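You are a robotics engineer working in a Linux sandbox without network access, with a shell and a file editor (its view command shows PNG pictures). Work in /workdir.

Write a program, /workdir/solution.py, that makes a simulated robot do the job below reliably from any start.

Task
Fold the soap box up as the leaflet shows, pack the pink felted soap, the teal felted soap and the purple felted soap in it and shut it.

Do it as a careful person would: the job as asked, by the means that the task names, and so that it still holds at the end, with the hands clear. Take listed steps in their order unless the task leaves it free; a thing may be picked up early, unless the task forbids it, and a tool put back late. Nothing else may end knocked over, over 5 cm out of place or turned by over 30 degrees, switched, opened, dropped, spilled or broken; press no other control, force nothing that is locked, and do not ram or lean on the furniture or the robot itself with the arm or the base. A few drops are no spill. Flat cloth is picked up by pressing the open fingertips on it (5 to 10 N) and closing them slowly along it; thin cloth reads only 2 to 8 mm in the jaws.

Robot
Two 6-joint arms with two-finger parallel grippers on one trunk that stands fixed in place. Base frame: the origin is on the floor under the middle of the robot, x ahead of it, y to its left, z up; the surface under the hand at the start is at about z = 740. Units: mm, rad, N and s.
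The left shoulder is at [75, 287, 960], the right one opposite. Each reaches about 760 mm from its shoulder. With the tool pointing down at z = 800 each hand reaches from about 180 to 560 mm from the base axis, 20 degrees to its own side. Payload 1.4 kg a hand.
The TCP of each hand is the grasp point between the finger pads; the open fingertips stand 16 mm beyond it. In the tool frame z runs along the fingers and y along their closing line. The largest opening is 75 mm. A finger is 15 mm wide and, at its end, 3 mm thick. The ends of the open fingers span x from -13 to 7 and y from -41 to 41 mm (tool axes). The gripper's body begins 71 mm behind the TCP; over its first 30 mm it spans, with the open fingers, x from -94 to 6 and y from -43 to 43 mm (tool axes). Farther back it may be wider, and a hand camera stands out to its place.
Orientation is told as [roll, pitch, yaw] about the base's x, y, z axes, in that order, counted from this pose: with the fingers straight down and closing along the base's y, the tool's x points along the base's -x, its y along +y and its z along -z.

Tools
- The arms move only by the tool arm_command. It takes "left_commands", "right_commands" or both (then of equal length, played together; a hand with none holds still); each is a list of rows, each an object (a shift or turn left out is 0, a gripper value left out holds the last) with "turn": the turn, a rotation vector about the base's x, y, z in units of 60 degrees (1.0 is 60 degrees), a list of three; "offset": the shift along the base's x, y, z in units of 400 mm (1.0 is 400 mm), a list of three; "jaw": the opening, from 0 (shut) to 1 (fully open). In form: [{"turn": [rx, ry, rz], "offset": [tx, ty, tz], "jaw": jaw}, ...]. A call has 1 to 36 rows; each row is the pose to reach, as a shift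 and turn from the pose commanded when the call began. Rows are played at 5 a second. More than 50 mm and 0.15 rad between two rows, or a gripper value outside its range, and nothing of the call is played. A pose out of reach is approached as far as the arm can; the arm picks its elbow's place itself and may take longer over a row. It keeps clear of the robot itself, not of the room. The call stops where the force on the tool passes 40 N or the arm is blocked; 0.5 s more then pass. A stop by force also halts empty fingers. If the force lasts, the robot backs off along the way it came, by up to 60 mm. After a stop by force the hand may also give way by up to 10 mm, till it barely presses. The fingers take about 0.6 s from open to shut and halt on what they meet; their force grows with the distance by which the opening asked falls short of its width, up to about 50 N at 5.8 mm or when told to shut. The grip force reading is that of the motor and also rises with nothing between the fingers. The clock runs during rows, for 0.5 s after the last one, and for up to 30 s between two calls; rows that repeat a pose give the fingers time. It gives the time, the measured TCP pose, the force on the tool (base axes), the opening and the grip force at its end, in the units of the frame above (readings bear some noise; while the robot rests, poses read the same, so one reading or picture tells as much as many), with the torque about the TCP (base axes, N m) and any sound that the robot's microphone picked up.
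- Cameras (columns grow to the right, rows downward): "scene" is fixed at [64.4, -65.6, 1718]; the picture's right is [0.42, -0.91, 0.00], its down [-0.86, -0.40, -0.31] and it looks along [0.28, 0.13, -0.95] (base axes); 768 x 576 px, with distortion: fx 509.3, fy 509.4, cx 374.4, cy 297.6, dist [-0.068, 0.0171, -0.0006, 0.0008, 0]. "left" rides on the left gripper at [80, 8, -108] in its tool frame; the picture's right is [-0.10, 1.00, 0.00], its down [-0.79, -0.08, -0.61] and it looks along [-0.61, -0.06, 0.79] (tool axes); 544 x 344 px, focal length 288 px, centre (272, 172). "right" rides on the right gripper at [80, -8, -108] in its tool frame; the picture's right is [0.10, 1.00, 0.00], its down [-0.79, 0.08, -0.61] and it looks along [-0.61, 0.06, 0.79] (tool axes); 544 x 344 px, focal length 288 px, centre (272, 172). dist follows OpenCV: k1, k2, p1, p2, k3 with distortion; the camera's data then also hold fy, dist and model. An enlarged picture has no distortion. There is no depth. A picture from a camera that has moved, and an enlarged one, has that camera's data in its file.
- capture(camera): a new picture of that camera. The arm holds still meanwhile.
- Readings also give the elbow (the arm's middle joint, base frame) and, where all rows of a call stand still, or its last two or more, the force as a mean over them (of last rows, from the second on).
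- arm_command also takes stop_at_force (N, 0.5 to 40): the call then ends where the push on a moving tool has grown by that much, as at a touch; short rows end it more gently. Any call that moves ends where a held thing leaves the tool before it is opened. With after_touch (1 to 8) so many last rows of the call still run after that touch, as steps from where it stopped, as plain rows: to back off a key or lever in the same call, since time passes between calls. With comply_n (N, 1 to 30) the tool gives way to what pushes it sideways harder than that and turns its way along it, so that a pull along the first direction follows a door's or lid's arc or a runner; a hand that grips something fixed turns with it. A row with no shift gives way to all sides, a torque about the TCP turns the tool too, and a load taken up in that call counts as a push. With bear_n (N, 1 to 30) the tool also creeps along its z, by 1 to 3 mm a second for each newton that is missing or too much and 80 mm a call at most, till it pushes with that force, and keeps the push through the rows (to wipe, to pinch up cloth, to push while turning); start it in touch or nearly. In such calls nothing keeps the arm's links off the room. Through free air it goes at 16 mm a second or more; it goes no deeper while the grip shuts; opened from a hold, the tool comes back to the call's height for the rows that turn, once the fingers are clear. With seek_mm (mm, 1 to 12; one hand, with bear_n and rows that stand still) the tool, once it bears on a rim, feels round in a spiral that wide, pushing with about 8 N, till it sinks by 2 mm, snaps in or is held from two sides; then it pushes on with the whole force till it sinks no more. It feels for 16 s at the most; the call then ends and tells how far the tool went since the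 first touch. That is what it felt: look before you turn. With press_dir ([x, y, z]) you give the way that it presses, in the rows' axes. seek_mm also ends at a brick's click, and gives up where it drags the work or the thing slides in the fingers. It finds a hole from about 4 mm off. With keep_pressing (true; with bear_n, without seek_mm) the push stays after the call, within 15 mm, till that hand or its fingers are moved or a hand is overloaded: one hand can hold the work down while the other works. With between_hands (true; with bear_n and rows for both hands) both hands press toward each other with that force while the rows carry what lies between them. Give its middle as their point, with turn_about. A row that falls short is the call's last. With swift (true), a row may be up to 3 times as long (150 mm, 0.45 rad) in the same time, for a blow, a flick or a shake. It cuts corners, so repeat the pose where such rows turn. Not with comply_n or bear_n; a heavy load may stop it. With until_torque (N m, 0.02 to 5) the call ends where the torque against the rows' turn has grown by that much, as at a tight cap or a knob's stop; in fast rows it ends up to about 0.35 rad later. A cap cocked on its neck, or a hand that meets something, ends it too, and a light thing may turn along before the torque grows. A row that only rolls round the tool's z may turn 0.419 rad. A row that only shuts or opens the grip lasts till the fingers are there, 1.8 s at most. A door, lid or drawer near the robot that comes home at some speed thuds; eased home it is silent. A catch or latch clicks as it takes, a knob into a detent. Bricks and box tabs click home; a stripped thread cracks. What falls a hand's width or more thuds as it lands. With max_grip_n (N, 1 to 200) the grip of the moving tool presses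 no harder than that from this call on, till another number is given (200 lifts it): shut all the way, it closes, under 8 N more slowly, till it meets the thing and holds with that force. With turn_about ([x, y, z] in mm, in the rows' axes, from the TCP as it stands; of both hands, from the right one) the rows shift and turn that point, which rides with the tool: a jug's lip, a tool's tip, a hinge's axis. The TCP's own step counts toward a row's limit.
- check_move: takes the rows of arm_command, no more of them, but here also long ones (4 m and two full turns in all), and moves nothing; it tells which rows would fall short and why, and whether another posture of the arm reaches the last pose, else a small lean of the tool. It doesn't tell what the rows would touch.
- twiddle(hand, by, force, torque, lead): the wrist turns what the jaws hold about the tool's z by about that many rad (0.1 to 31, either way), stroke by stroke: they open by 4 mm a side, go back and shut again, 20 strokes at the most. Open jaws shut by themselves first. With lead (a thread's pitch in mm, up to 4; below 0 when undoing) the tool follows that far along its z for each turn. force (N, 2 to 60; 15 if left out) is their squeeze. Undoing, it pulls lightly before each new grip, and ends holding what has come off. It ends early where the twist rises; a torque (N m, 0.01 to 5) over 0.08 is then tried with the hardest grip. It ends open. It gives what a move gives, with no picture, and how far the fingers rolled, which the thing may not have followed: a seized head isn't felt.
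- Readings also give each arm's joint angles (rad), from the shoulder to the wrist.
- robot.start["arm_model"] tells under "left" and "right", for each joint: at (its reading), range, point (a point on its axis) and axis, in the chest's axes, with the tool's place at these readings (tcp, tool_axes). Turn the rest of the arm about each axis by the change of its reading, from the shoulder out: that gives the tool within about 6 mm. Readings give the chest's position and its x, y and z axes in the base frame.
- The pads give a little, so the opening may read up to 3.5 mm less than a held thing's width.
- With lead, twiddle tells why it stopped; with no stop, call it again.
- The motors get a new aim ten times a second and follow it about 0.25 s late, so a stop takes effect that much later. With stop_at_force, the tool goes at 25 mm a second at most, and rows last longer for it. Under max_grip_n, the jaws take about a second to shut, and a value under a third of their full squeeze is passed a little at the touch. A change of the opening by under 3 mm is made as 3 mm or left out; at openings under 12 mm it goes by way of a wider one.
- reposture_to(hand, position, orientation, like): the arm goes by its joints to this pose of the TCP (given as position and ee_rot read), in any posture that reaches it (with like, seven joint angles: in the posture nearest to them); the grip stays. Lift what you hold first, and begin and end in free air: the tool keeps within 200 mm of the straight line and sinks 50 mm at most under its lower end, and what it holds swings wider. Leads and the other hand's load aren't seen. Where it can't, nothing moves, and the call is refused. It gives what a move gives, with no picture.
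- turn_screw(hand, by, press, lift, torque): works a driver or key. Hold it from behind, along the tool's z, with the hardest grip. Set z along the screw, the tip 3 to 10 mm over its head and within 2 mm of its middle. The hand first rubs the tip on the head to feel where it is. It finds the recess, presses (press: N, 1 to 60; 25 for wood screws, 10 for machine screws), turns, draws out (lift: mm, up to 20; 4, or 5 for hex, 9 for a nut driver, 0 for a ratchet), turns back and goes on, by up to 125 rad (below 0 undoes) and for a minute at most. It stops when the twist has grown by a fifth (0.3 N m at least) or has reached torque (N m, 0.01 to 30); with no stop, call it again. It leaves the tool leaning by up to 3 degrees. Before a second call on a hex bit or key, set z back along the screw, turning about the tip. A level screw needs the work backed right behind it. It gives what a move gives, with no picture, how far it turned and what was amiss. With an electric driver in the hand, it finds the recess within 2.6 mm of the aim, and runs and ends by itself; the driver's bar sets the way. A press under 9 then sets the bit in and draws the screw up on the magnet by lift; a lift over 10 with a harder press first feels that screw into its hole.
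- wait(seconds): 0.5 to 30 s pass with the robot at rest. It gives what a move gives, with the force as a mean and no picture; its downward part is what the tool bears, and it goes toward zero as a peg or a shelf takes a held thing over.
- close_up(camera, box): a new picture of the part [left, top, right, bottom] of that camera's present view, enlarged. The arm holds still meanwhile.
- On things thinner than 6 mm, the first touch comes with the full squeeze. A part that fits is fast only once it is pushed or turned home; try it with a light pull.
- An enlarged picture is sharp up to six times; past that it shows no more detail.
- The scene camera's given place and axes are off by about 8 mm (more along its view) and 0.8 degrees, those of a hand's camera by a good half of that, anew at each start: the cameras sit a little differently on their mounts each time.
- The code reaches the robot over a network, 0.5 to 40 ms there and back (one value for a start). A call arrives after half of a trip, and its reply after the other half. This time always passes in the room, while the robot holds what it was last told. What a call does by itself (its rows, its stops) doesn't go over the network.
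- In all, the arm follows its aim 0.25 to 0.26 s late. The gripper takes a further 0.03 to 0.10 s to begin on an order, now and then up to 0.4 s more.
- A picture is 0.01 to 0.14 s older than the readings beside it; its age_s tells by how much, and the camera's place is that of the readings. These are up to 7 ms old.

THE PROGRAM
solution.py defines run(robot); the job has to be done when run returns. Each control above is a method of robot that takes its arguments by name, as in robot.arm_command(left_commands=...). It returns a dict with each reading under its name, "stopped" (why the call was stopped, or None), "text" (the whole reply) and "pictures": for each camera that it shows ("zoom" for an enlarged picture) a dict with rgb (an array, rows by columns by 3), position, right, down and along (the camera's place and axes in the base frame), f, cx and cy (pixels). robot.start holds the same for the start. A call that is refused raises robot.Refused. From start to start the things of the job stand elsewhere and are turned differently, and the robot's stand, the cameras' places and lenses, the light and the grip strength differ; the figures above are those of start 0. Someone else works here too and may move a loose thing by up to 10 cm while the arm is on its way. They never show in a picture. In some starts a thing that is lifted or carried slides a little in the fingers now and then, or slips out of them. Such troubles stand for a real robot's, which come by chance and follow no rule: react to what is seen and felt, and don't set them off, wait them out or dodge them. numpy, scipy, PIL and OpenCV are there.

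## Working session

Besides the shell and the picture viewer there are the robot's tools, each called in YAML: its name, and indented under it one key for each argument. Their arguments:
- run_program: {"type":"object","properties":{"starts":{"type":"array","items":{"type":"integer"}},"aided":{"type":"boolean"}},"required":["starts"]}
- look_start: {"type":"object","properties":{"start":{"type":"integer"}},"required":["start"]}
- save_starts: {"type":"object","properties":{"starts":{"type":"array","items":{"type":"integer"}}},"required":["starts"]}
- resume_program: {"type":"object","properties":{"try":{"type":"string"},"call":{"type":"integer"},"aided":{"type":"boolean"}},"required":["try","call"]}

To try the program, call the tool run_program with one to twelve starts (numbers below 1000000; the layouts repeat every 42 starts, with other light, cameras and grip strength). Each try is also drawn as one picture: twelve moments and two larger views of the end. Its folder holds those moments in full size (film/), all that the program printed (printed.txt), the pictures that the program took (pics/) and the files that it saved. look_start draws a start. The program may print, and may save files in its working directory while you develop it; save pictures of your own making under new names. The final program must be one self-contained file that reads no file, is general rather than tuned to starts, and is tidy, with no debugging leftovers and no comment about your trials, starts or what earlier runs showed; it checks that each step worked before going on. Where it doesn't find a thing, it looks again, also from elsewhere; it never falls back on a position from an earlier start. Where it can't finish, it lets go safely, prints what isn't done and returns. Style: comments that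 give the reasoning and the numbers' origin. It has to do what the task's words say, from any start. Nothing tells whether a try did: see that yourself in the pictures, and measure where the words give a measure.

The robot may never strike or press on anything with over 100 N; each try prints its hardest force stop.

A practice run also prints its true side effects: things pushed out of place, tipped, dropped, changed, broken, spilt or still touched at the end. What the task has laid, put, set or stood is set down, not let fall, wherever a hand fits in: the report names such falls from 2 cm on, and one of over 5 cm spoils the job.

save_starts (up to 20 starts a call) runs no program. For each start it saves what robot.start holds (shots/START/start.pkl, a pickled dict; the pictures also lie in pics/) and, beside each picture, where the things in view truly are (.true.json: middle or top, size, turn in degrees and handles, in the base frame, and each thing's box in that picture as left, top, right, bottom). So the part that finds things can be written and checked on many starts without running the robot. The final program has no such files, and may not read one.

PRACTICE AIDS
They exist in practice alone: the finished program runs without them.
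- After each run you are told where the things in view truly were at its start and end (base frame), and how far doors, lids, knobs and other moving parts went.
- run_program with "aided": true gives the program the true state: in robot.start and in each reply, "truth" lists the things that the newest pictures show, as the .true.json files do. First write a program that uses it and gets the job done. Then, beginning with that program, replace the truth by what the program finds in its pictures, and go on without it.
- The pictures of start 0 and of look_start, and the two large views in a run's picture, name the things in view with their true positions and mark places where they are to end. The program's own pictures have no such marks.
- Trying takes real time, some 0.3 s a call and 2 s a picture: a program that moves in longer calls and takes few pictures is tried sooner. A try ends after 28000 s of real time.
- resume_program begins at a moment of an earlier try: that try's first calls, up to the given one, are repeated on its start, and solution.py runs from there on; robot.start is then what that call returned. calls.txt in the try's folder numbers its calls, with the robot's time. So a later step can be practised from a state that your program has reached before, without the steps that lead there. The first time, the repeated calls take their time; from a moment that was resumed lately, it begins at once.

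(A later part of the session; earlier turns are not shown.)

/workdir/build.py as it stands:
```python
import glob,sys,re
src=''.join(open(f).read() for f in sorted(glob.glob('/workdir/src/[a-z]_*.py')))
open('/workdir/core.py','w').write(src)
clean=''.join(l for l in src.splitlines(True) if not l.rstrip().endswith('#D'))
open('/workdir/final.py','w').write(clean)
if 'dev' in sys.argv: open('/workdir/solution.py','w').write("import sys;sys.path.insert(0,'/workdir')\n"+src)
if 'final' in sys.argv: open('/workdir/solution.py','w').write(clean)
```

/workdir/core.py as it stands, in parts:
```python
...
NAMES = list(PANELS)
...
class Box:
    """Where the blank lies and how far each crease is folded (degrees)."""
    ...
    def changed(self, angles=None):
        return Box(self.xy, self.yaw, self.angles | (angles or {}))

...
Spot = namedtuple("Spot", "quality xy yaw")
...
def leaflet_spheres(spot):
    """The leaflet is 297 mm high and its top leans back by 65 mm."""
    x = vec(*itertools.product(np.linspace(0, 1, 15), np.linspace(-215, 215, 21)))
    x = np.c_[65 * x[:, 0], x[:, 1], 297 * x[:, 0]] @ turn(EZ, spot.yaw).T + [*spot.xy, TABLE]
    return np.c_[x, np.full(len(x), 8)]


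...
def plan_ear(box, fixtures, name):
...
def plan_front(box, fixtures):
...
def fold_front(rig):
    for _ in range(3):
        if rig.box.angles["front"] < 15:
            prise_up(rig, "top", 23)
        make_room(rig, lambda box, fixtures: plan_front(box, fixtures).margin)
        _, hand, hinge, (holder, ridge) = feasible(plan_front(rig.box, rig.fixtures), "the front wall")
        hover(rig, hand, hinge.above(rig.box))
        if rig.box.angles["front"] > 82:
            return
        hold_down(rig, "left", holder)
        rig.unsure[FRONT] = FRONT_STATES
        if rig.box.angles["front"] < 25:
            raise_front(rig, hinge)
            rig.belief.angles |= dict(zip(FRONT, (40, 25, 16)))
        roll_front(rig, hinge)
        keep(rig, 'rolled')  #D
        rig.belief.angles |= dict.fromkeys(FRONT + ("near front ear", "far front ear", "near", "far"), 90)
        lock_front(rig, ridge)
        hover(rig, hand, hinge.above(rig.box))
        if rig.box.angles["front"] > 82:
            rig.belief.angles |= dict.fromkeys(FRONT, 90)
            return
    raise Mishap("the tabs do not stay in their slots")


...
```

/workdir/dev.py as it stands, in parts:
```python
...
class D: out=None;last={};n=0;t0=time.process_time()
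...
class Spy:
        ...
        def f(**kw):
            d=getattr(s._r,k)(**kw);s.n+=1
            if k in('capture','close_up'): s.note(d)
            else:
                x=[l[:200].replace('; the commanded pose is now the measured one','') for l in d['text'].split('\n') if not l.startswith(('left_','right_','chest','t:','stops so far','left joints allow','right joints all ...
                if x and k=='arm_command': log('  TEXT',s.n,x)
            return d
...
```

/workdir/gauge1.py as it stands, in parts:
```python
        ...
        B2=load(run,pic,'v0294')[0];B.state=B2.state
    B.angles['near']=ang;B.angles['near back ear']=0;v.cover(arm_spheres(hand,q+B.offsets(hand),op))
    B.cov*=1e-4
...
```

```bash
cd /workdir && cat > t.py <<'E'
import time
from core import *
import dev,sys
dev.D.out=sys.stdout
fx=leaflet_spheres(Spot(0,(650,200),0))
for xy,yaw in (((385,125),-4),((350,100),10),((440,160),-12),((470,60),0)):
    b=Box(xy,yaw,{'near':88,'far':88})
    out=[]
    for n in ('far front ear','near front ear','far back ear','near back ear'):
        t=time.time();p=plan_ear(b,fx,n);out.append('%.0f(%.0fs)'%(p.margin,time.time()-t))
    b=b.changed({n:85 for n in NAMES if 'ear' in n})
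    t=time.time();out.append('front %.0f(%.0fs)'%(plan_front(b,fx).margin,time.time()-t))
    print(xy,yaw,*out)
E
python3 t.py
```

```text
(385, 125) -4 18(0s) 20(0s) 18(0s) 20(0s) front 6(0s)
(350, 100) 10 18(0s) 15(0s) 18(0s) 13(0s) front 16(0s)
(440, 160) -12 12(0s) 20(0s) 19(0s) 20(0s) front 8(0s)
(470, 60) 0 7(0s) 20(0s) 8(0s) 20(0s) front 8(0s)
```

```bash
cd /workdir && echo '{"attempts":3}' > cfg.json && python3 build.py dev
```

```text
(no output)
```

run_program:
  starts: [7,9,11,12,18,24]
  aided: true

```text
start 7: the program ran to its end; ended at 2211 s after 1254 calls; force stops 0; side effects: none; picture: runs/096_start7/film.png
truly, at the start (base frame, mm): soap box middle [487.0, 129.0, 741.0], turned 32.0 degrees; pink felted soap middle [469.0, -190.0, 755.0], turned -84.0 degrees; soap box inside top [486.0, 131.0, 743.0], turned 32.0 degrees; teal felted soap middle [554.0, -181.0, 755.0], turned -84.0 degrees; purple felted soap middle [638.0, -172.0, 755.0], turned -84.0 degrees; soap box left back ear middle [336.0, 164.0, 741.0], turned to 0.0 degrees (shut 90.0, open 0.0); soap box left side middle [394.0, 71.0, 741.0], turned to 0.0 degrees (shut 90.0, open 0.0); soap box left lid wing middle [286.0, 261.0, 741.0], turned to 0.0 degrees (shut 90.0, open 0.0); soap box back wall middle [428.0, 223.0, 741.0], turned to -0.0 degrees (shut 90.0, open 0.0); soap box lid middle [373.0, 312.0, 741.0], turned to -0.0 degrees (shut 90.0, open 0.0); soap box left front ear middle [453.0, -24.0, 741.0], turned to -0.0 degrees (shut 90.0, open 0.0); soap box front wall middle [546.0, 36.0, 741.0], turned to -0.0 degrees (shut 90.0, open 0.0); soap box right back ear middle [522.0, 281.0, 741.0], turned to 0.0 degrees (shut 90.0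, open 0.0); soap box wall top middle [560.0, 13.0, 741.0], turned to -0.0 degrees (shut 90.0, open 0.0); soap box lid flap middle [319.0, 397.0, 741.0], turned to 0.0 degrees (shut 90.0, open 0.0); soap box right side middle [580.0, 188.0, 741.0], turned to -0.0 degrees (shut 90.0, open 0.0)
truly, at the end (base frame, mm): soap box middle [406.0, 135.0, 741.0], turned -6.0 degrees; pink felted soap middle [386.0, 160.0, 767.0], turned 128.0 degrees; soap box inside top [406.0, 137.0, 743.0], turned -6.0 degrees; teal felted soap middle [554.0, -181.0, 755.0], turned -84.0 degrees; purple felted soap middle [638.0, -172.0, 755.0], turned -84.0 degrees; soap box left lid wing middle [349.0, 359.0, 772.0], turned to 94.0 degrees (shut 90.0, open 0.0); soap box lid flap middle [438.0, 433.0, 780.0], turned to 73.7 degrees (shut 90.0, open 0.0); soap box lid middle [429.0, 349.0, 754.0], turned to -1.6 degrees (shut 90.0, open 0.0); soap box left back ear middle [355.0, 221.0, 764.0], turned to 98.4 degrees (shut 90.0, open 0.0); soap box right lid wing middle [511.0, 341.0, 772.0], turned to 91.0 degrees (shut 90.0, open 0.0); soap box back wall middle [418.0, 245.0, 744.0], turned to 6.6 degrees (shut 90.0, open 0.0); soap box left side middle [320.0, 145.0, 765.0], turned to 91.6 degrees (shut 90.0, open 0.0)
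truly, parts that move: soap box left back ear turns from 90 (shut) to 0 (open) degrees: 0 at the start, -14.4 to 167.4 on the way, 98.4 at the end; soap box left side turns from 90 (shut) to 0 (open) degrees: 0 at the start, 0 to 141.4 on the way, 91.6 at the end; soap box left lid wing turns from 90 (shut) to 0 (open) degrees: 0 at the start, 0 to 157.8 on the way, 94 at the end; soap box back wall turns from 90 (shut) to 0 (open) degrees: -0 at the start, -1.4 to 88.9 on the way, 6.6 at the end; soap box lid turns from 90 (shut) to 0 (open) degrees: -0 at the start, -2.5 to 8.9 on the way, -1.6 at the end; soap box left front ear turns from 90 (shut) to 0 (open) degrees: -0 at the start, -14.4 to 162.8 on the way, 89.6 at the end; soap box front wall turns from 90 (shut) to 0 (open) degrees: -0 at the start, -0.2 to 91 on the way, 89.4 at the end; soap box right back ear turns from 90 (shut) to 0 (open) degrees: 0 at the start, -21.2 to 161.7 on the way, 94.9 at the end

start 9: the program ran to its end; ended at 2066 s after 1082 calls; force stops 1, the hardest at 40 N; side effects: none; picture: runs/096_start9/film.png
truly, at the start (base frame, mm): soap box middle [351.0, 162.0, 741.0], turned -2.0 degrees; pink felted soap middle [365.0, -110.0, 755.0], turned -104.0 degrees; soap box inside top [351.0, 164.0, 743.0], turned -2.0 degrees; teal felted soap middle [448.0, -131.0, 755.0], turned -104.0 degrees; purple felted soap middle [530.0, -152.0, 755.0], turned -104.0 degrees; soap tray middle [448.0, -131.0, 746.0], turned -104.0 degrees; soap box right side middle [461.0, 159.0, 741.0], turned to 0.0 degrees (shut 90.0, open 0.0); soap box back wall middle [354.0, 272.0, 741.0], turned to -0.0 degrees (shut 90.0, open 0.0); soap box front wall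 middle [347.0, 52.0, 741.0], turned to -0.0 degrees (shut 90.0, open 0.0); soap box left side middle [241.0, 166.0, 741.0], turned to 0.0 degrees (shut 90.0, open 0.0); soap box right back ear middle [464.0, 268.0, 741.0], turned to 0.0 degrees (shut 90.0, open 0.0); soap box wall top middle [346.0, 25.0, 741.0], turned to -0.0 degrees (shut 90.0, open 0.0); soap box left back ear middle [244.0, 275.0, 741.0], turned to 0.0 degrees (shut 90.0, open 0.0); soap box right front ear middle [457.0, 46.0, 741.0], turned to -0.0 degrees (shut 90.0, open 0.0); soap box left front ear middle [237.0, 53.0, 741.0], turned to -0.0 degrees (shut 90.0, open 0.0); soap box inner wall middle [346.0, -1.0, 741.0], turned to 0.0 degrees (shut 90.0, open 0.0)
truly, at the end (base frame, mm): soap box middle [381.0, 119.0, 741.0], turned 5.0 degrees; pink felted soap middle [369.0, 170.0, 754.0], turned 5.0 degrees; soap box inside top [380.0, 120.0, 743.0], turned 5.0 degrees; purple felted soap middle [347.0, 88.0, 754.0], turned -85.0 degrees; napkin basket middle [570.0, -460.0, 765.0], turned -90.0 degrees
truly, parts that move: soap box right side turns from 90 (shut) to 0 (open) degrees: 0 at the start, 0 to 144.6 on the way, 89.5 at the end; soap box back wall turns from 90 (shut) to 0 (open) degrees: -0 at the start, -0.3 to 90.7 on the way, 87.8 at the end; soap box front wall turns from 90 (shut) to 0 (open) degrees: -0 at the start, -0.1 to 91.3 on the way, 89.5 at the end; soap box left side turns from 90 (shut) to 0 (open) degrees: 0 at the start, 0 to 142.1 on the way, 89.5 at the end; soap box right back ear turns from 90 (shut) to 0 (open) degrees: 0 at the start, -23.7 to 168.4 on the way, 92.7 at the end; soap box wall top turns from 90 (shut) to 0 (open) degrees: -0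 at the start, -0 to 81.5 on the way, 79.9 at the end; soap box left back ear turns from 90 (shut) to 0 (open) degrees: 0 at the start, -16.9 to 162.9 on the way, 93 at the end; soap box right front ear turns from 90 (shut) to 0 (open) degrees: -0 at the start, -23.7 to 152 on the way, 89.6 at the end

start 11: the program ran to its end; ended at 319 s after 182 calls; force stops 0; side effects: none; picture: runs/096_start11/film.png
truly, at the start (base frame, mm): soap box middle [545.0, 94.0, 741.0], turned 29.0 degrees; pink felted soap middle [507.0, -360.0, 755.0], turned 11.0 degrees; soap box inside top [544.0, 96.0, 743.0], turned 29.0 degrees; teal felted soap middle [492.0, -277.0, 755.0], turned 11.0 degrees; purple felted soap middle [476.0, -193.0, 755.0], turned 11.0 degrees; soap box left back ear middle [396.0, 137.0, 741.0], turned to 0.0 degrees (shut 90.0, open 0.0); soap box left side middle [449.0, 41.0, 741.0], turned to 0.0 degrees (shut 90.0, open 0.0); soap box left lid wing middle [352.0, 237.0, 741.0], turned to 0.0 degrees (shut 90.0, open 0.0); soap box left front ear middle [503.0, -57.0, 741.0], turned to -0.0 degrees (shut 90.0, open 0.0); soap box back wall middle [492.0, 191.0, 741.0], turned to -0.0 degrees (shut 90.0, open 0.0); soap box lid middle [441.0, 283.0, 741.0], turned to 0.0 degrees (shut 90.0, open 0.0); soap box front wall middle [598.0, -2.0, 741.0], turned to -0.0 degrees (shut 90.0, open 0.0); soap box wall top middle [611.0, -26.0, 741.0], turned to -0.0 degrees (shut 90.0, open 0.0); soap box lid flap middle [393.0, 371.0, 741.0], turned to 0.0 degrees (shut 90.0, open 0.0); soap box inner wall middle [624.0, -49.0, 741.0], turned to 0.0 degrees (shut 90.0, open 0.0); soap tray middle [492.0, -277.0, 746.0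], turned 11.0 degrees
truly, at the end (base frame, mm): soap box middle [593.0, 110.0, 742.0], turned 28.0 degrees; pink felted soap middle [507.0, -360.0, 755.0], turned 11.0 degrees; soap box inside top [592.0, 112.0, 743.0], turned 28.0 degrees; teal felted soap middle [492.0, -277.0, 755.0], turned 11.0 degrees; purple felted soap middle [476.0, -193.0, 755.0], turned 11.0 degrees; soap box lid flap middle [446.0, 390.0, 742.0], turned to 0.0 degrees (shut 90.0, open 0.0); soap box left lid wing middle [402.0, 257.0, 742.0], turned to 0.0 degrees (shut 90.0, open 0.0); soap box lid middle [493.0, 301.0, 741.0], turned to 0.1 degrees (shut 90.0, open 0.0); soap tray middle [492.0, -277.0, 746.0], turned 11.0 degrees
truly, parts that move: soap box left back ear turns from 90 (shut) to 0 (open) degrees: 0 at the start, 0 to 0 on the way, 0 at the end; soap box left side turns from 90 (shut) to 0 (open) degrees: 0 at the start, 0 to 81.4 on the way, 45.7 at the end; soap box left lid wing turns from 90 (shut) to 0 (open) degrees: 0 at the start, 0 to 0 on the way, 0 at the end; soap box left front ear turns from 90 (shut) to 0 (open) degrees: -0 at the start, -0 to -0 on the way, -0 at the end; soap box back wall turns from 90 (shut) to 0 (open) degrees: -0 at the start, -0.2 to -0 on the way, -0.1 at the end; soap box lid turns from 90 (shut) to 0 (open) degrees: 0 at the start, 0 to 0.1 on the way, 0.1 at the end; soap box front wall turns from 90 (shut) to 0 (open) degrees: -0 at the start, -0 to 0.1 on the way, 0 at the end; soap box wall top turns from 90 (shut) to 0 (open) degrees: -0 at the start, -0 to -0 on the way, 0 at the end

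start 12: the program ran to its end; ended at 706 s after 370 calls; force stops 0; side effects: none; picture: runs/096_start12/film.png
truly, at the start (base frame, mm): soap box middle [430.0, 87.0, 741.0], turned 3.0 degrees; pink felted soap middle [366.0, -332.0, 755.0], turned 0.0 degrees; soap box inside top [430.0, 89.0, 743.0], turned 3.0 degrees; teal felted soap middle [365.0, -247.0, 755.0], turned 0.0 degrees; purple felted soap middle [365.0, -162.0, 755.0], turned 0.0 degrees; soap box left side middle [320.0, 81.0, 741.0], turned to 0.0 degrees (shut 90.0, open 0.0); soap tray middle [365.0, -247.0, 746.0], turned 0.0 degrees; soap box left back ear middle [315.0, 191.0, 741.0], turned to 0.0 degrees (shut 90.0, open 0.0); soap box left front ear middle [327.0, -31.0, 741.0], turned to -0.0 degrees (shut 90.0, open 0.0); soap box back wall middle [424.0, 197.0, 741.0], turned to -0.0 degrees (shut 90.0, open 0.0); soap box front wall middle [436.0, -23.0, 741.0], turned to -0.0 degrees (shut 90.0, open 0.0); soap box wall top middle [438.0, -50.0, 741.0], turned to -0.0 degrees (shut 90.0, open 0.0); soap box inner wall middle [439.0, -76.0, 741.0], turned to 0.0 degrees (shut 90.0, open 0.0); soap box left lid wing middle [318.0, 300.0, 741.0], turned to 0.0 degrees (shut 90.0, open 0.0); soap box right side middle [540.0, 93.0, 741.0], turned to 0.0 degrees (shut 90.0, open 0.0); soap box lid middle [419.0, 302.0, 741.0], turned to 0.0 degrees (shut 90.0, open 0.0)
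truly, at the end (base frame, mm): soap box middle [398.0, 127.0, 742.0], turned -3.0 degrees; pink felted soap middle [366.0, -332.0, 755.0], turned 0.0 degrees; soap box inside top [398.0, 129.0, 743.0], turned -3.0 degrees; teal felted soap middle [365.0, -247.0, 755.0], turned 0.0 degrees; purple felted soap middle [365.0, -162.0, 755.0], turned 0.0 degrees; soap box left lid wing middle [309.0, 350.0, 742.0], turned to 0.1 degrees (shut 90.0, open 0.0); soap box lid flap middle [414.0, 443.0, 742.0], turned to 0.0 degrees (shut 90.0, open 0.0); soap box left back ear middle [314.0, 241.0, 765.0], turned to -1.1 degrees (shut 90.0, open 0.0); soap box lid middle [409.0, 342.0, 741.0], turned to -0.0 degrees (shut 90.0, open 0.0); soap tray middle [365.0, -247.0, 746.0], turned 0.0 degrees; soap box back wall middle [403.0, 237.0, 742.0], turned to 0.0 degrees (shut 90.0, open 0.0); soap box left side middle [308.0, 132.0, 765.0], turned to 82.5 degrees (shut 90.0, open 0.0); soap box right lid wing middle [509.0, 340.0, 742.0], turned to 0.1 degrees (shut 90.0, open 0.0)
truly, parts that move: soap box left side turns from 90 (shut) to 0 (open) degrees: 0 at the start, 0 to 138.9 on the way, 82.5 at the end; soap box left back ear turns from 90 (shut) to 0 (open) degrees: 0 at the start, -9.3 to 0.1 on the way, -1.1 at the end; soap box left front ear turns from 90 (shut) to 0 (open) degrees: -0 at the start, -9.3 to 0.1 on the way, -1.1 at the end; soap box back wall turns from 90 (shut) to 0 (open) degrees: -0 at the start, -0.1 to 0.2 on the way, 0 at the end; soap box front wall turns from 90 (shut) to 0 (open) degrees: -0 at the start, -0 to 0.3 on the way, 0 at the end; soap box wall top turns from 90 (shut) to 0 (open) degrees: -0 at the start, -0 to -0 on the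 way, -0 at the end; soap box inner wall turns from 90 (shut) to 0 (open) degrees: 0 at the start, 0 to 0 on the way, -0 at the end; soap box left lid wing turns from 90 (shut) to 0 (open) degrees: 0 at the start, 0 to 0.1 on the way, 0.1 at the end

start 18: the program ran to its end; ended at 527 s after 314 calls; force stops 2, the hardest at 40 N; side effects: none; picture: runs/096_start18/film.png
truly, at the start (base frame, mm): soap box middle [376.0, 223.0, 741.0], turned 6.0 degrees; pink felted soap middle [392.0, -99.0, 755.0], turned -94.0 degrees; soap box inside top [376.0, 225.0, 743.0], turned 6.0 degrees; teal felted soap middle [477.0, -104.0, 755.0], turned -94.0 degrees; purple felted soap middle [562.0, -109.0, 755.0], turned -94.0 degrees; soap box left side middle [266.0, 212.0, 741.0], turned to 0.0 degrees (shut 90.0, open 0.0); soap box left back ear middle [255.0, 321.0, 741.0], turned to 0.0 degrees (shut 90.0, open 0.0); soap box back wall middle [365.0, 333.0, 741.0], turned to -0.0 degrees (shut 90.0, open 0.0); soap box front wall middle [387.0, 113.0, 741.0], turned to -0.0 degrees (shut 90.0, open 0.0); soap box left front ear middle [278.0, 100.0, 741.0], turned to -0.0 degrees (shut 90.0, open 0.0); soap box wall top middle [390.0, 87.0, 741.0], turned to -0.0 degrees (shut 90.0, open 0.0); soap box right side middle [486.0, 234.0, 741.0], turned to 0.0 degrees (shut 90.0, open 0.0); soap box inner wall middle [393.0, 60.0, 741.0], turned to 0.0 degrees (shut 90.0, open 0.0); soap box right back ear middle [474.0, 343.0, 741.0], turned to 0.0 degrees (shut 90.0, open 0.0); leaflet middle [601.0, 267.0, 888.0], turned -90.0 degrees; soap box right front ear middle [497.0, 122.0, 741.0], turned to -0.0 degrees (shut 90.0, open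 0.0)
truly, at the end (base frame, mm): soap box middle [385.0, 183.0, 742.0], turned -4.0 degrees; pink felted soap middle [392.0, -99.0, 755.0], turned -94.0 degrees; soap box inside top [385.0, 184.0, 743.0], turned -4.0 degrees; teal felted soap middle [477.0, -104.0, 755.0], turned -94.0 degrees; purple felted soap middle [562.0, -109.0, 755.0], turned -94.0 degrees; soap box left lid wing middle [299.0, 407.0, 742.0], turned to 0.5 degrees (shut 90.0, open 0.0); soap box left back ear middle [302.0, 298.0, 765.0], turned to -1.0 degrees (shut 90.0, open 0.0); soap box lid flap middle [405.0, 498.0, 742.0], turned to 0.0 degrees (shut 90.0, open 0.0); soap box lid middle [399.0, 398.0, 741.0], turned to 0.0 degrees (shut 90.0, open 0.0); soap box back wall middle [392.0, 293.0, 742.0], turned to -0.0 degrees (shut 90.0, open 0.0); soap box left side middle [295.0, 189.0, 765.0], turned to 81.8 degrees (shut 90.0, open 0.0); napkin basket middle [520.0, -410.0, 765.0], turned -90.0 degrees; soap box right lid wing middle [499.0, 394.0, 742.0], turned to 0.1 degrees (shut 90.0, open 0.0); soap box right back ear middle [502.0, 285.0, 742.0], turned to 0.1 degrees (shut 90.0, open 0.0)
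truly, parts that move: soap box left side turns from 90 (shut) to 0 (open) degrees: 0 at the start, 0 to 137.9 on the way, 81.8 at the end; soap box left back ear turns from 90 (shut) to 0 (open) degrees: 0 at the start, -7.2 to 0 on the way, -1 at the end; soap box back wall turns from 90 (shut) to 0 (open) degrees: -0 at the start, -0.5 to 0.9 on the way, -0 at the end; soap box front wall turns from 90 (shut) to 0 (open) degrees: -0 at the start, -0 to 0.3 on the way, 0.1 at the end; soap box left front ear turns from 90 (shut) to 0 (open) degrees: -0 at the start, -7.2 to -0 on the way, -1 at the end; soap box wall top turns from 90 (shut) to 0 (open) degrees: -0 at the start, -0.1 to -0 on the way, -0.1 at the end; soap box right side turns from 90 (shut) to 0 (open) degrees: 0 at the start, 0 to 0.2 on the way, 0.2 at the end; soap box inner wall turns from 90 (shut) to 0 (open) degrees: 0 at the start, 0 to 0 on the way, -0 at the end

start 24: the program ran to its end; ended at 411 s after 221 calls; force stops 0; side effects: none; picture: runs/096_start24/film.png
truly, at the start (base frame, mm): soap box middle [389.0, 152.0, 741.0], turned 15.0 degrees; pink felted soap middle [295.0, -86.0, 755.0], turned 159.0 degrees; soap box inside top [388.0, 154.0, 743.0], turned 15.0 degrees; teal felted soap middle [265.0, -165.0, 755.0], turned 159.0 degrees; purple felted soap middle [235.0, -244.0, 755.0], turned 159.0 degrees; soap box left side middle [282.0, 124.0, 741.0], turned to 0.0 degrees (shut 90.0, open 0.0); soap box left front ear middle [311.0, 15.0, 741.0], turned to -0.0 degrees (shut 90.0, open 0.0); soap box front wall middle [417.0, 45.0, 741.0], turned to -0.0 degrees (shut 90.0, open 0.0); soap box wall top middle [424.0, 19.0, 741.0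], turned to -0.0 degrees (shut 90.0, open 0.0); soap box left back ear middle [255.0, 230.0, 741.0], turned to 0.0 degrees (shut 90.0, open 0.0); soap box back wall middle [361.0, 259.0, 741.0], turned to -0.0 degrees (shut 90.0, open 0.0); soap box inner wall middle [430.0, -6.0, 741.0], turned to 0.0 degrees (shut 90.0, open 0.0); soap tray middle [265.0, -165.0, 746.0], turned 159.0 degrees; soap box right side middle [495.0, 180.0, 741.0], turned to 0.0 degrees (shut 90.0, open 0.0); soap box right front ear middle [524.0, 71.0, 741.0], turned to -0.0 degrees (shut 90.0, open 0.0); leaflet middle [600.0, 202.0, 888.0], turned -84.0 degrees
truly, at the end (base frame, mm): soap box middle [402.0, 173.0, 742.0], turned 8.0 degrees; pink felted soap middle [295.0, -86.0, 755.0], turned 159.0 degrees; soap box inside top [401.0, 174.0, 743.0], turned 8.0 degrees; teal felted soap middle [265.0, -165.0, 755.0], turned 159.0 degrees; purple felted soap middle [235.0, -244.0, 755.0], turned 159.0 degrees; soap box left lid wing middle [272.0, 375.0, 742.0], turned to 0.1 degrees (shut 90.0, open 0.0); soap box lid flap middle [357.0, 485.0, 742.0], turned to 0.0 degrees (shut 90.0, open 0.0); soap box lid middle [371.0, 386.0, 741.0], turned to 0.0 degrees (shut 90.0, open 0.0); soap box left back ear middle [298.0, 269.0, 765.0], turned to -0.5 degrees (shut 90.0, open 0.0); soap box back wall middle [386.0, 282.0, 742.0], turned to -0.0 degrees (shut 90.0, open 0.0); soap box right lid wing middle [470.0, 403.0, 742.0], turned to 0.0 degrees (shut 90.0, open 0.0); soap box left side middle [313.0, 160.0, 765.0], turned to 83.6 degrees (shut 90.0, open 0.0); napkin basket middle [520.0, -410.0, 765.0], turned -90.0 degrees; soap tray middle [265.0, -165.0, 746.0], turned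 159.0 degrees; soap box right back ear middle [495.0, 297.0, 742.0], turned to 0.3 degrees (shut 90.0, open 0.0)
truly, parts that move: soap box left side turns from 90 (shut) to 0 (open) degrees: 0 at the start, 0 to 140.5 on the way, 83.6 at the end; soap box left front ear turns from 90 (shut) to 0 (open) degrees: -0 at the start, -12.7 to 0.1 on the way, -0.5 at the end; soap box front wall turns from 90 (shut) to 0 (open) degrees: -0 at the start, -0 to 0.2 on the way, 0.1 at the end; soap box wall top turns from 90 (shut) to 0 (open) degrees: -0 at the start, -0 to -0 on the way, -0 at the end; soap box left back ear turns from 90 (shut) to 0 (open) degrees: 0 at the start, -12.6 to 0.2 on the way, -0.5 at the end; soap box back wall turns from 90 (shut) to 0 (open) degrees: -0 at the start, -0.1 to 0.2 on the way, -0 at the end; soap box inner wall turns from 90 (shut) to 0 (open) degrees: 0 at the start, 0 to 0 on the way, -0 at the end; soap box right side turns from 90 (shut) to 0 (open) degrees: 0 at the start, 0 to 0.1 on the way, 0.1 at the end
```

```bash
cd /workdir; grep -v 'feel' runs/096_start9/log.txt | grep -n -A200 'STEP 6' | cut -c1-190 | grep -v '^.*plan ' | head -120
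```

```text
97:STEP 6 the front wall
99-472   seen 356 175 -11  !near=68 0.91 | (356 175 -11) 
100-  TEXT 490 ['stopped in row 4 (left hand): the held thing left the tool']
101-R top l -1 0 9 8N,7,8 10N,8,8 10N,7,7 7N,7,6 21N,2,-52
102-501   seen 375 186 -16 top=5 !near=68 0.87 | (376 185 -16) top=6
104-R top l -1 0 7 11N,5,5 9N,5,5 9N,3,-0 7N,2,-0 9N,-0,-4
105-  TEXT 521 ['stopped in row 5 (left hand): the held thing left the tool']
106-530   seen 379 191 -16 top=13 !near=68 0.88 | (380 191 -16) top=11 inner=2
108-R top l -1 0 8 10N,5,5 7N,5,5 7N,3,2 8N,0,-3 11N,-1,-4
109-556   seen 380 192 -15 top=19 !near=68 0.88 | (382 192 -15) top=15 inner=6
111-R top l -1 0 7 8N,5,4 8N,4,1 9N,2,-2 9N,0,-4 7N,0,-5
112-  TEXT 577 ['stopped in row 5 (left hand): the held thing left the tool']
113-586   seen 383 201 -15 top=28 !near=68 !inner=0 0.88 | (385 200 -15) inner=15
115-590   seen 384 201 -15  !near=68 !top=28 !inner=0 0.83 | (385 200 -15) 
116-605 carried (385 200 -15) front=76 top=11 inner=5
117-612 roll 45 45 [-3.7 31.1] 3 (385 200 -15) 
118-613 roll 30 42 [-2.8 31.1] 3 (385 200 -15) 
119-617 roll 15 39 [-0.9 37.9] 9 (385 200 -15) front=91 top=54 FFE=108 NFE=102 inner=45
120-619 roll 5 35 [-1.6 20.5] 9 (385 200 -15) 
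121-620 roll 0 28 [-1.7 19. ] 7 (385 200 -15) 
122-  TEXT 621 ['stopped in row 2 (right hand): the held thing left the tool']
123-625 roll 0 20 [-1.6 18.4] 6 (385 200 -15) near=88 top=60 FFE=91 NFE=92 inner=103
124-  TEXT 626 ['stopped in row 5 (right hand): the held thing left the tool']
125-629 roll 0 13 [-2.3 16.5] 5 (385 200 -15) 
126-  TEXT 630 ['stopped in row 2 (right hand): the held thing left the tool']
127-634 roll 0 10 [-3.9 15.9] 3 (386 197 -15) top=58 inner=120
128-KEEP rolled call 635 cpu 32
129-  TEXT 644 ['heard: click, click']
130-645 ridge 20 [ 69.  -86.2  53.7] (386 197 -15) far=89 top=80 FFE=90 NFE=90 inner=100
131-647 jaws 7 (386 197 -15) 
132-649 jaws 12 (386 197 -15) 
133-656   seen 383 199 -16 front=91 top=88 inner=91  0.95 | (384 197 -16) front=90
134-KEEP s6 call 656 cpu 33
135-STEP 7 the back wall
137-660   seen 383 200 -16  !top=90 !inner=90 0.95 | (384 197 -16) 
138-R flap l 1 0 10 13N,8,8 11N,8,8 8N,9,7 7N,7,4 7N,6,1
139-686   seen 383 199 -16 flap=18 !top=90 !inner=90 0.95 | (383 194 -16) flap=16
141-R flap l 1 0 10 8N,10,9 9N,9,6 9N,7,2 11N,5,-1 11N,6,-1
142-712   seen 384 200 -16 flap=32 !top=90 !inner=90 0.95 | (385 196 -16) flap=30
144-730 back up (384 196 -16) back=91 flap=-3 lid=18
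145-738   seen 384 203 -17 back=3 lid=3 flap=46 !top=90 !inner=90 0.91 | (385 197 -17) back=4 flap=42 lid=2
146-KEEP s7 call 738 cpu 36
147-STEP 8 the near wing
148-740   seen 383 201 -16  !top=90 !inner=90 0.94 | (385 197 -17) 
149-room 1 24.3 20 (array([385., 125.]), -4.0)
151-744   seen 381 200 -17  !top=90 !inner=90 0.92 | (385 197 -17) 
152-758   seen 385 122 -4 near=88 !top=90 !inner=90 0.70 | (388 120 -4) 
154-761   seen 384 123 -4  !top=90 !inner=90 0.77 | (388 120 -4) 
155-R near wing l -1 0 13 11N,10,12 7N,10,11 11N,9,10 9N,8,9 8N,7,7
156-786   seen 388 114 -6 NW=27 !top=90 !inner=90 0.75 | (390 117 -6) NW=26
158-802   seen 394 116 -8 NW=69 !top=90 !inner=90 0.73 | (395 117 -7) back=6 NW=71
160-813 flat 160 [40.3  4.6] [20.9 11.1] (395 117 -7 tilt 7) NW=165
161-819   seen 393 118 -8 NW=98 !top=90 !inner=90 0.77 | (395 117 -7) NW=99
162-KEEP s8 call 819 cpu 40
163-STEP 9 the far wing
164-821   seen 393 116 -8  !top=90 !inner=90 0.63 | (395 117 -7) 
165-room 7 15.6 20 (array([370., 125.]), 0.0)
167-825   seen 396 116 -8  !top=90 !inner=90 0.66 | (395 117 -7) 
168-840   seen 368 126 -0 near=88 !top=90 !inner=90 0.63 | (369 124 0) 
170-843   seen 369 125 -0  !top=90 !inner=90 0.66 | (369 124 0) 
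171-R far wing l -1 0 9 7N,7,8 9N,5,6 6N,4,2 10N,1,0 7N,-0,-3
172-866   seen 370 127 0 FW=23 !top=90 !inner=90 0.69 | (369 125 0) FW=16
174-869   seen 367 126 0  !top=90 !inner=90 !FW=23 0.73 | (369 125 0) 
175-R far wing l 1 0 10 9N,8,7 10N,5,4 13N,2,-0 12N,3,-0 11N,1,-1
176-896   seen 377 125 2 FW=32 !top=90 !inner=90 0.70 | (378 126 2) FW=29
178-899   seen 378 125 2  !top=90 !inner=90 0.66 | (378 126 2) 
179-  TEXT 904 ['stopped in row 7 (left hand): the held thing left the tool']
180-916   seen 378 122 3 FW=74 !top=90 !inner=90 0.65 | (378 126 3) FW=73
182-919   seen 377 123 3  !top=90 !inner=90 0.70 | (378 126 3) 
183-930 flat 160 [36.8  3.7] [16.6 10.8] (378 126 3 tilt 8) FW=154
184-936   seen 378 124 3 FW=87 !top=90 !inner=90 0.71 | (379 126 3) FW=92
185-KEEP s9 call 936 cpu 47
186-STEP 10 the flap
188-939   seen 380 129 3  !top=90 !inner=90 0.66 | (379 126 3) 
189-960 lid up (379 126 3) flap=71 lid=10
190-967   seen 377 130 3 back=11 lid=3 flap=77 !top=90 !inner=90 0.80 | (379 126 3) flap=73
191-KEEP s10 call 967 cpu 49
192-STEP 11 packing the soaps
194-  soap pink 74.4 [ 358. -119.] 75.0 expected [ 365. -109.] 75.0 [([365.0, -110.0, 755.0], -104.0)]
195-981   seen 375 131 3  !top=90 !inner=90 0.78 | (379 126 3) back=9 lid=5
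196-  soap pink 73.6 [366.8 180.2] 2.5 expected [374.8 181.2] 3.3 [([366.0, 177.0, 836.0], 3.0)]
197-  soap pink 74.0 [370.  177.5] 2.5 expected [372.  179.5] 3.3 [([369.0, 178.0, 754.0], 3.0)]
199-  soap teal 68.7 [ 445. -123.] 75.0 expected [ 447. -130.] 87.5 [([448.0, -131.0, 755.0], -104.0)]
200-1008   seen 378 131 3  !top=90 !inner=90 0.78 | (380 126 3) 
201-  soap teal 59.4 [405.8 106.6] 92.5 expected [408.8 106.6] 93.2 [([409.0, 101.0, 838.0], -86.0)]
202-  soap teal 66.7 [413.4 108.2] 95.0 expected [414.4 107.2] 93.2 [([416.0, 101.0, 754.0], -86.0)]
204-  soap purple 80.5 [ 529. -144.] 75.0 expected [ 529. -153.] 85.0 [([530.0, -152.0, 755.0], -104.0)]
205-1031   seen 378 131 3  !top=90 !inner=90 0.82 | (380 126 3) 
206-  soap purple 71.0 [338.8 103.6] 95.0 expected [339.8 103.6] 93.3 [([342.0, 97.0, 834.0], -86.0)]
207-  soap purple 76.8 [343.1 103. ] 92.5 expected [344.1 103. ] 93.3 [([346.0, 96.0, 754.0], -86.0)]
208-KEEP s11 call 1043 cpu 54
209-STEP 12 shutting the lid
212-1050   seen 380 119 5 lid=69 !top=90 !inner=90 0.67 | (380 115 4) back=90 lid=68
213-1061 stop [53.5 93.9] [-21.3  93.5] (380 115 4) 
214-KEEP stop call 1061 cpu 55
215-1063 in [77.  95.3] [27.7 92.6] (381 118 5) back=85 FBE=91 NBE=91 flap=104 lid=72
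216-1065 down [67.9 72.2] [19.8 61.1] (381 119 5) FBE=89 NBE=89 lid=83
217-1069 home [58. 44.] [-17.  43.] (381 119 5) back=91 FBE=93 NBE=93 flap=89 lid=92
218-1076   seen 379 122 5 back=89 lid=89 !FBE=103 !top=90 !inner=90 0.73 | (381 119 5) near=90 flap=86 lid=93
219-KEEP s12 call 1076 cpu 56
220-1082 END (381 119 5) 
221-DONE t 2065.8
```

View /workdir/runs/096_start9/film.png

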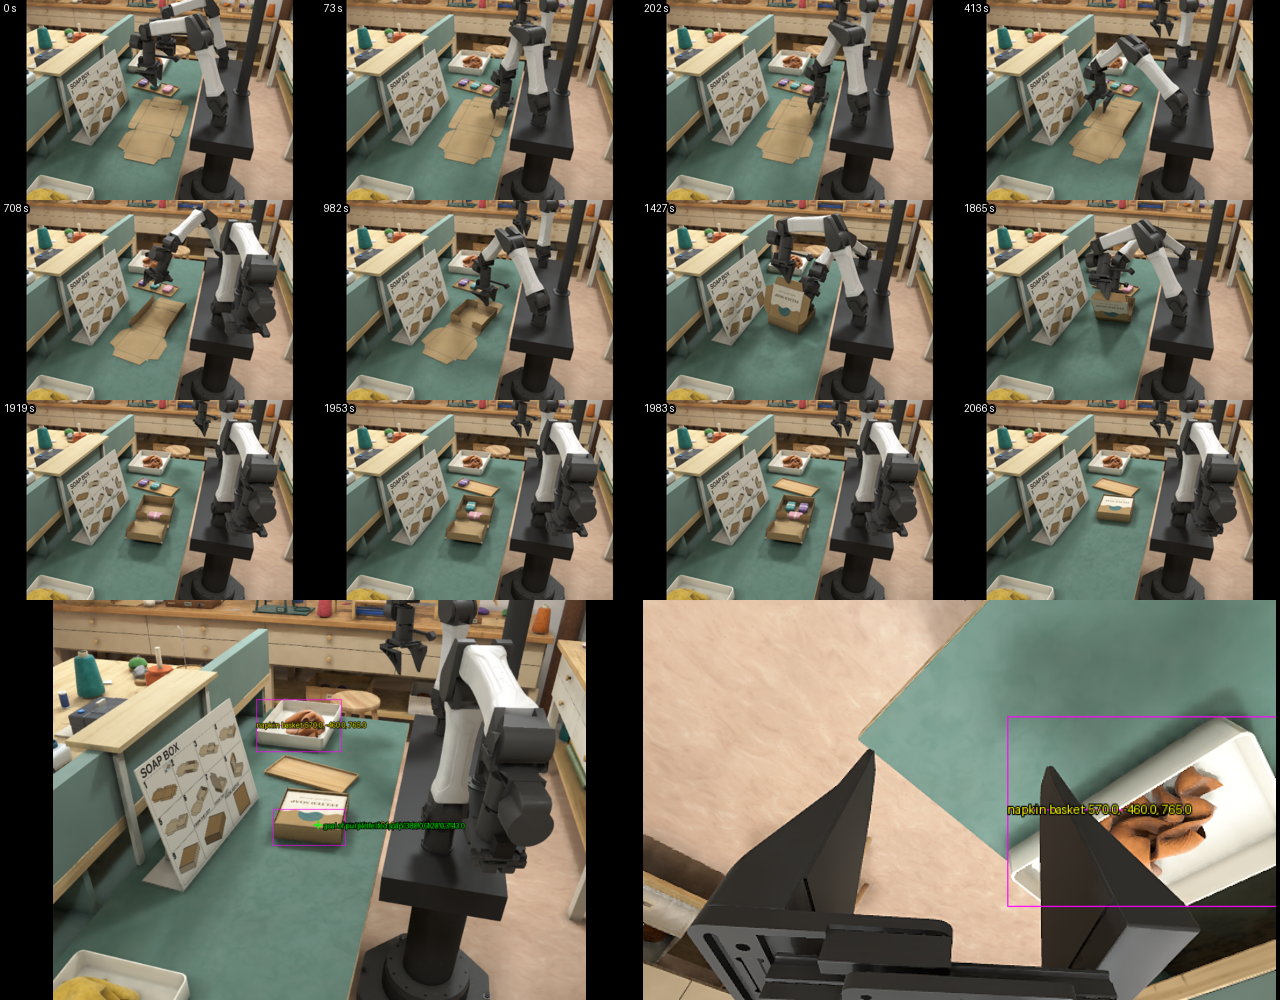

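```bash
cd /workdir && for s in 12 24; do echo == $s; grep -v 'feel' runs/096_start$s/log.txt | sed -n '/STEP 1/,$p' | cut -c1-170 | sed "s/{'along'/{a/; s/'flip'/f/; s/'lean'/l/; s/'roll'/r/" | head -70; done
```

```text
== 12
STEP 1 the side walls
plan the near 37.7 left {a: 0, f: -1, l: 0, r: 35}
25   seen 432 84 3   0.95 | (430 87 3) 
R near l -1 0 9 9N,8,8 0N,6,-47
48   seen 436 86 3 near=4  0.95 | (435 88 4) near=3
plan the near 37.7 left {a: 0, f: -1, l: 0, r: 35}
R near l -1 0 5 8N,6,2 41N,3,-47
70   seen 442 89 4 near=7  0.96 | (442 90 4) 
plan the near 37.7 left {a: 0, f: -1, l: 0, r: 35}
R near l -1 0 5 12N,7,5 10N,10,5 9N,12,4 8N,13,1 44N,13,-47
98   seen 447 91 5 near=12  0.96 | (447 91 5) near=11
plan the near 37.7 left {a: 0, f: -1, l: 0, r: 35}
R near l -1 0 4 8N,5,1 9N,5,-2 8N,7,-2 11N,9,-3 11N,13,-3
  TEXT 119 ['stopped in row 5 (left hand): the held thing left the tool']
128   seen 450 91 4 near=19  0.97 | (450 91 4) near=18
plan the near 37.7 left {a: 0, f: -1, l: 0, r: 35}
R near l -1 0 4 8N,6,1 8N,6,-2 7N,9,-2 11N,11,-3 11N,15,-3
155   seen 452 90 3 near=27  0.96 | (452 90 4) near=28
plan the near 18.2 left {a: 0, f: -1, l: 0, r: 35}
  TEXT 159 ['stopped in row 7 (left hand): the held thing left the tool']
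171   seen 448 84 2 near=68  0.95 | (447 84 3) near=70
173   seen 449 84 2   0.98 | (447 84 3) 
room 1 31.3 9.2 (array([385., 125.]), -4.0)
plan moving the box 78.7 left {a: 0, f: -1, l: 0, r: 35}
177   seen 448 84 2   0.96 | (447 84 3) 
188   seen 384 126 -4 near=69  0.98 | (382 125 -4) 
plan the near 31.3 left {a: 0, f: -1, l: 0, r: 35}
191   seen 383 126 -4   0.98 | (382 125 -4) 
202 flat 152 [47.8  7. ] [24.9 20.1] (382 125 -4) near=139 NBE=-9 NFE=-9
208   seen 384 126 -4 near=81 NFE=1 NBE=-3  0.94 | (382 125 -4) near=82 NBE=0 NFE=0
plan the near 31.3 left {a: 0, f: -1, l: 0, r: 35}
220 flat 158 [44.3  5.5] [19.3 16.2] (383 124 -4) near=138 NBE=-8 NFE=-8
226   seen 385 126 -4 near=81 NFE=0 NBE=-3  0.95 | (384 125 -4) near=82 NBE=-0 NFE=-0
plan the near 31.3 left {a: 0, f: -1, l: 0, r: 35}
238 flat 165 [36.3  4.3] [12.3 12.2] (384 125 -4) near=138 NBE=-7 NFE=-7
244   seen 388 127 -4 near=81 NFE=-0 NBE=-7  0.94 | (386 126 -4) near=83 NBE=-0 NFE=-0
MISHAP 244 the near panel does not stay up
249   seen 390 126 -4  !NBE=-7 0.90 | (386 126 -4) 
plan the near 31.3 left {a: 0, f: -1, l: 0, r: 35}
252   seen 388 126 -4  !NBE=-7 0.95 | (386 126 -4) 
263 flat 152 [49.1  6.9] [23.8 19.7] (386 125 -4) near=138 NBE=-8 NFE=-8
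269   seen 388 126 -4 near=81 NFE=0 NBE=-1  0.95 | (386 125 -4) near=83 NBE=-0 NFE=0
plan the near 31.3 left {a: 0, f: -1, l: 0, r: 35}
281 flat 158 [42.8  5.8] [18.  16.4] (387 125 -4) near=138 NBE=-8 NFE=-8
287   seen 389 126 -4 near=81 NFE=-0 NBE=-3  0.94 | (388 125 -4) near=83 NBE=-0 NFE=-0
plan the near 31.3 left {a: 0, f: -1, l: 0, r: 35}
299 flat 165 [36.5  4.6] [13.2 12.5] (388 125 -4) near=137 NBE=-7 NFE=-7
305   seen 393 127 -4 near=82 NFE=-0 NBE=-2  0.95 | (391 126 -3) near=83 NBE=-1 NFE=-1
MISHAP 305 the near panel does not stay up
310   seen 395 126 -4   0.96 | (391 126 -3) 
plan the near 31.3 left {a: 0, f: -1, l: 0, r: 35}
313   seen 392 127 -4   0.95 | (391 126 -3) 
324 flat 152 [50.8  6.3] [24.8 19.7] (391 126 -3) near=139 NBE=-9 NFE=-9
330   seen 393 127 -4 near=81 NFE=1 NBE=-1  0.95 | (391 126 -3) near=83 NBE=0 NFE=0
plan the near 31.3 left {a: 0, f: -1, l: 0, r: 35}
342 flat 158 [43.9  5.6] [18.9 16.3] (392 125 -3) near=139 NBE=-9 NFE=-9
348   seen 395 127 -4 near=81 NFE=0 NBE=-3  0.95 | (393 126 -3) near=83 NBE=0 NFE=0
plan the near 31.3 left {a: 0, f: -1, l: 0, r: 35}
360 flat 165 [36.6  4.8] [13.4 12.4] (394 126 -3) near=137 NBE=-6 NFE=-6
366   seen 400 128 -3 near=81 NFE=-1 NBE=-2  0.94 | (398 127 -3) near=82 NBE=-1 NFE=-1
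MISHAP 366 the near panel does not stay up
GIVEUP the near panel does not stay up
== 24
STEP 1 the side walls
plan the near 37.7 left {a: 0, f: -1, l: 0, r: 35}
25   seen 391 149 14   0.78 | (389 152 15) 
R near l -1 0 9 10N,8,8 7N,8,8 0N,4,-47
47   seen 395 153 15 near=6  0.82 | (394 155 15) near=6
plan the near 37.7 left {a: 0, f: -1, l: 0, r: 35}
R near l -1 0 7 8N,7,6 10N,7,6 10N,6,5 9N,6,4 8N,5,2
73   seen 401 154 16 near=24  0.80 | (400 156 16) near=25
plan the near 37.7 left {a: 0, f: -1, l: 0, r: 35}
R near l -1 0 9 8N,7,5 8N,4,2 8N,2,-1 11N,-0,-4 9N,-0,-4
99   seen 405 154 15 near=37  0.85 | (404 157 15) near=38
plan the near 21.2 left {a: 0, f: -1, l: 0, r: 35}
115   seen 405 153 15 near=72  0.87 | (403 155 15) near=72
117   seen 404 154 15   0.97 | (403 155 15) 
room 1 13.7 12.6 (array([400., 170.]), 8.0)
plan moving the box 83.8 left {a: 0, f: -1, l: 0, r: 35}
121   seen 405 154 15   0.83 | (403 155 15) 
137   seen 398 171 8 near=72  0.98 | (397 172 8) 
plan the near 8.8 left {a: 0, f: -1, l: 0, r: 35}
140   seen 398 171 8   0.91 | (397 172 8) 
151 flat 152 [41.6  5.2] [16.9 19. ] (398 172 8) near=140 NFE=-13 NBE=-13
157   seen 399 170 8 near=83 NFE=0 NBE=1  0.88 | (398 172 8) near=84 NFE=-0 NBE=0
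plan the near 8.4 left {a: 0, f: -1, l: 0, r: 35}
167 flat 158 [38.5  4.1] [13.8 15.5] (398 172 8) near=140 NFE=-12 NBE=-11
173   seen 399 170 8 near=83 NFE=0 NBE=1  0.88 | (399 172 8) near=84 NFE=0 NBE=0
plan the near 8.2 left {a: 0, f: -1, l: 0, r: 35}
184 flat 165 [33.4  4.3] [10.2 12.4] (399 172 8) near=138 NFE=-8 NBE=-8
190   seen 401 171 8 near=83 NFE=-0 NBE=1  0.89 | (401 173 8) near=84 NFE=-0 NBE=-0
192   seen 401 171 8   0.99 | (401 173 8) 
room 0 -35.2 14.6 None
plan the far -35.6 left {a: 30, f: -1, l: 0, r: 35}
MISHAP 193 the arms have no room for the far
194   seen 401 172 8   0.99 | (401 173 8) 
plan the near 12.5 left {a: 30, f: 1, l: 15, r: 35}
197   seen 402 172 8   0.88 | (401 173 8) 
209 flat 152 [42.6  6.5] [17.  20.6] (401 173 8) near=140 NFE=-12 NBE=-12
215   seen 400 170 8 near=87 NFE=-1 NBE=-2  0.95 | (402 173 8) near=84 NFE=-0 NBE=-0
217   seen 401 171 8   0.98 | (402 173 8) 
room 0 -36.5 14.7 None
plan the far -35.2 left {a: 30, f: -1, l: 0, r: 35}
MISHAP 218 the arms have no room for the far
219   seen 401 171 8   0.98 | (402 173 8) 
220   seen 401 171 8   0.98 | (402 173 8) 
room 0 -35.0 14.3 None
plan the far -34.8 left {a: 30, f: -1, l: 0, r: 35}
MISHAP 221 the arms have no room for the far
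GIVEUP the arms have no room for the far
```

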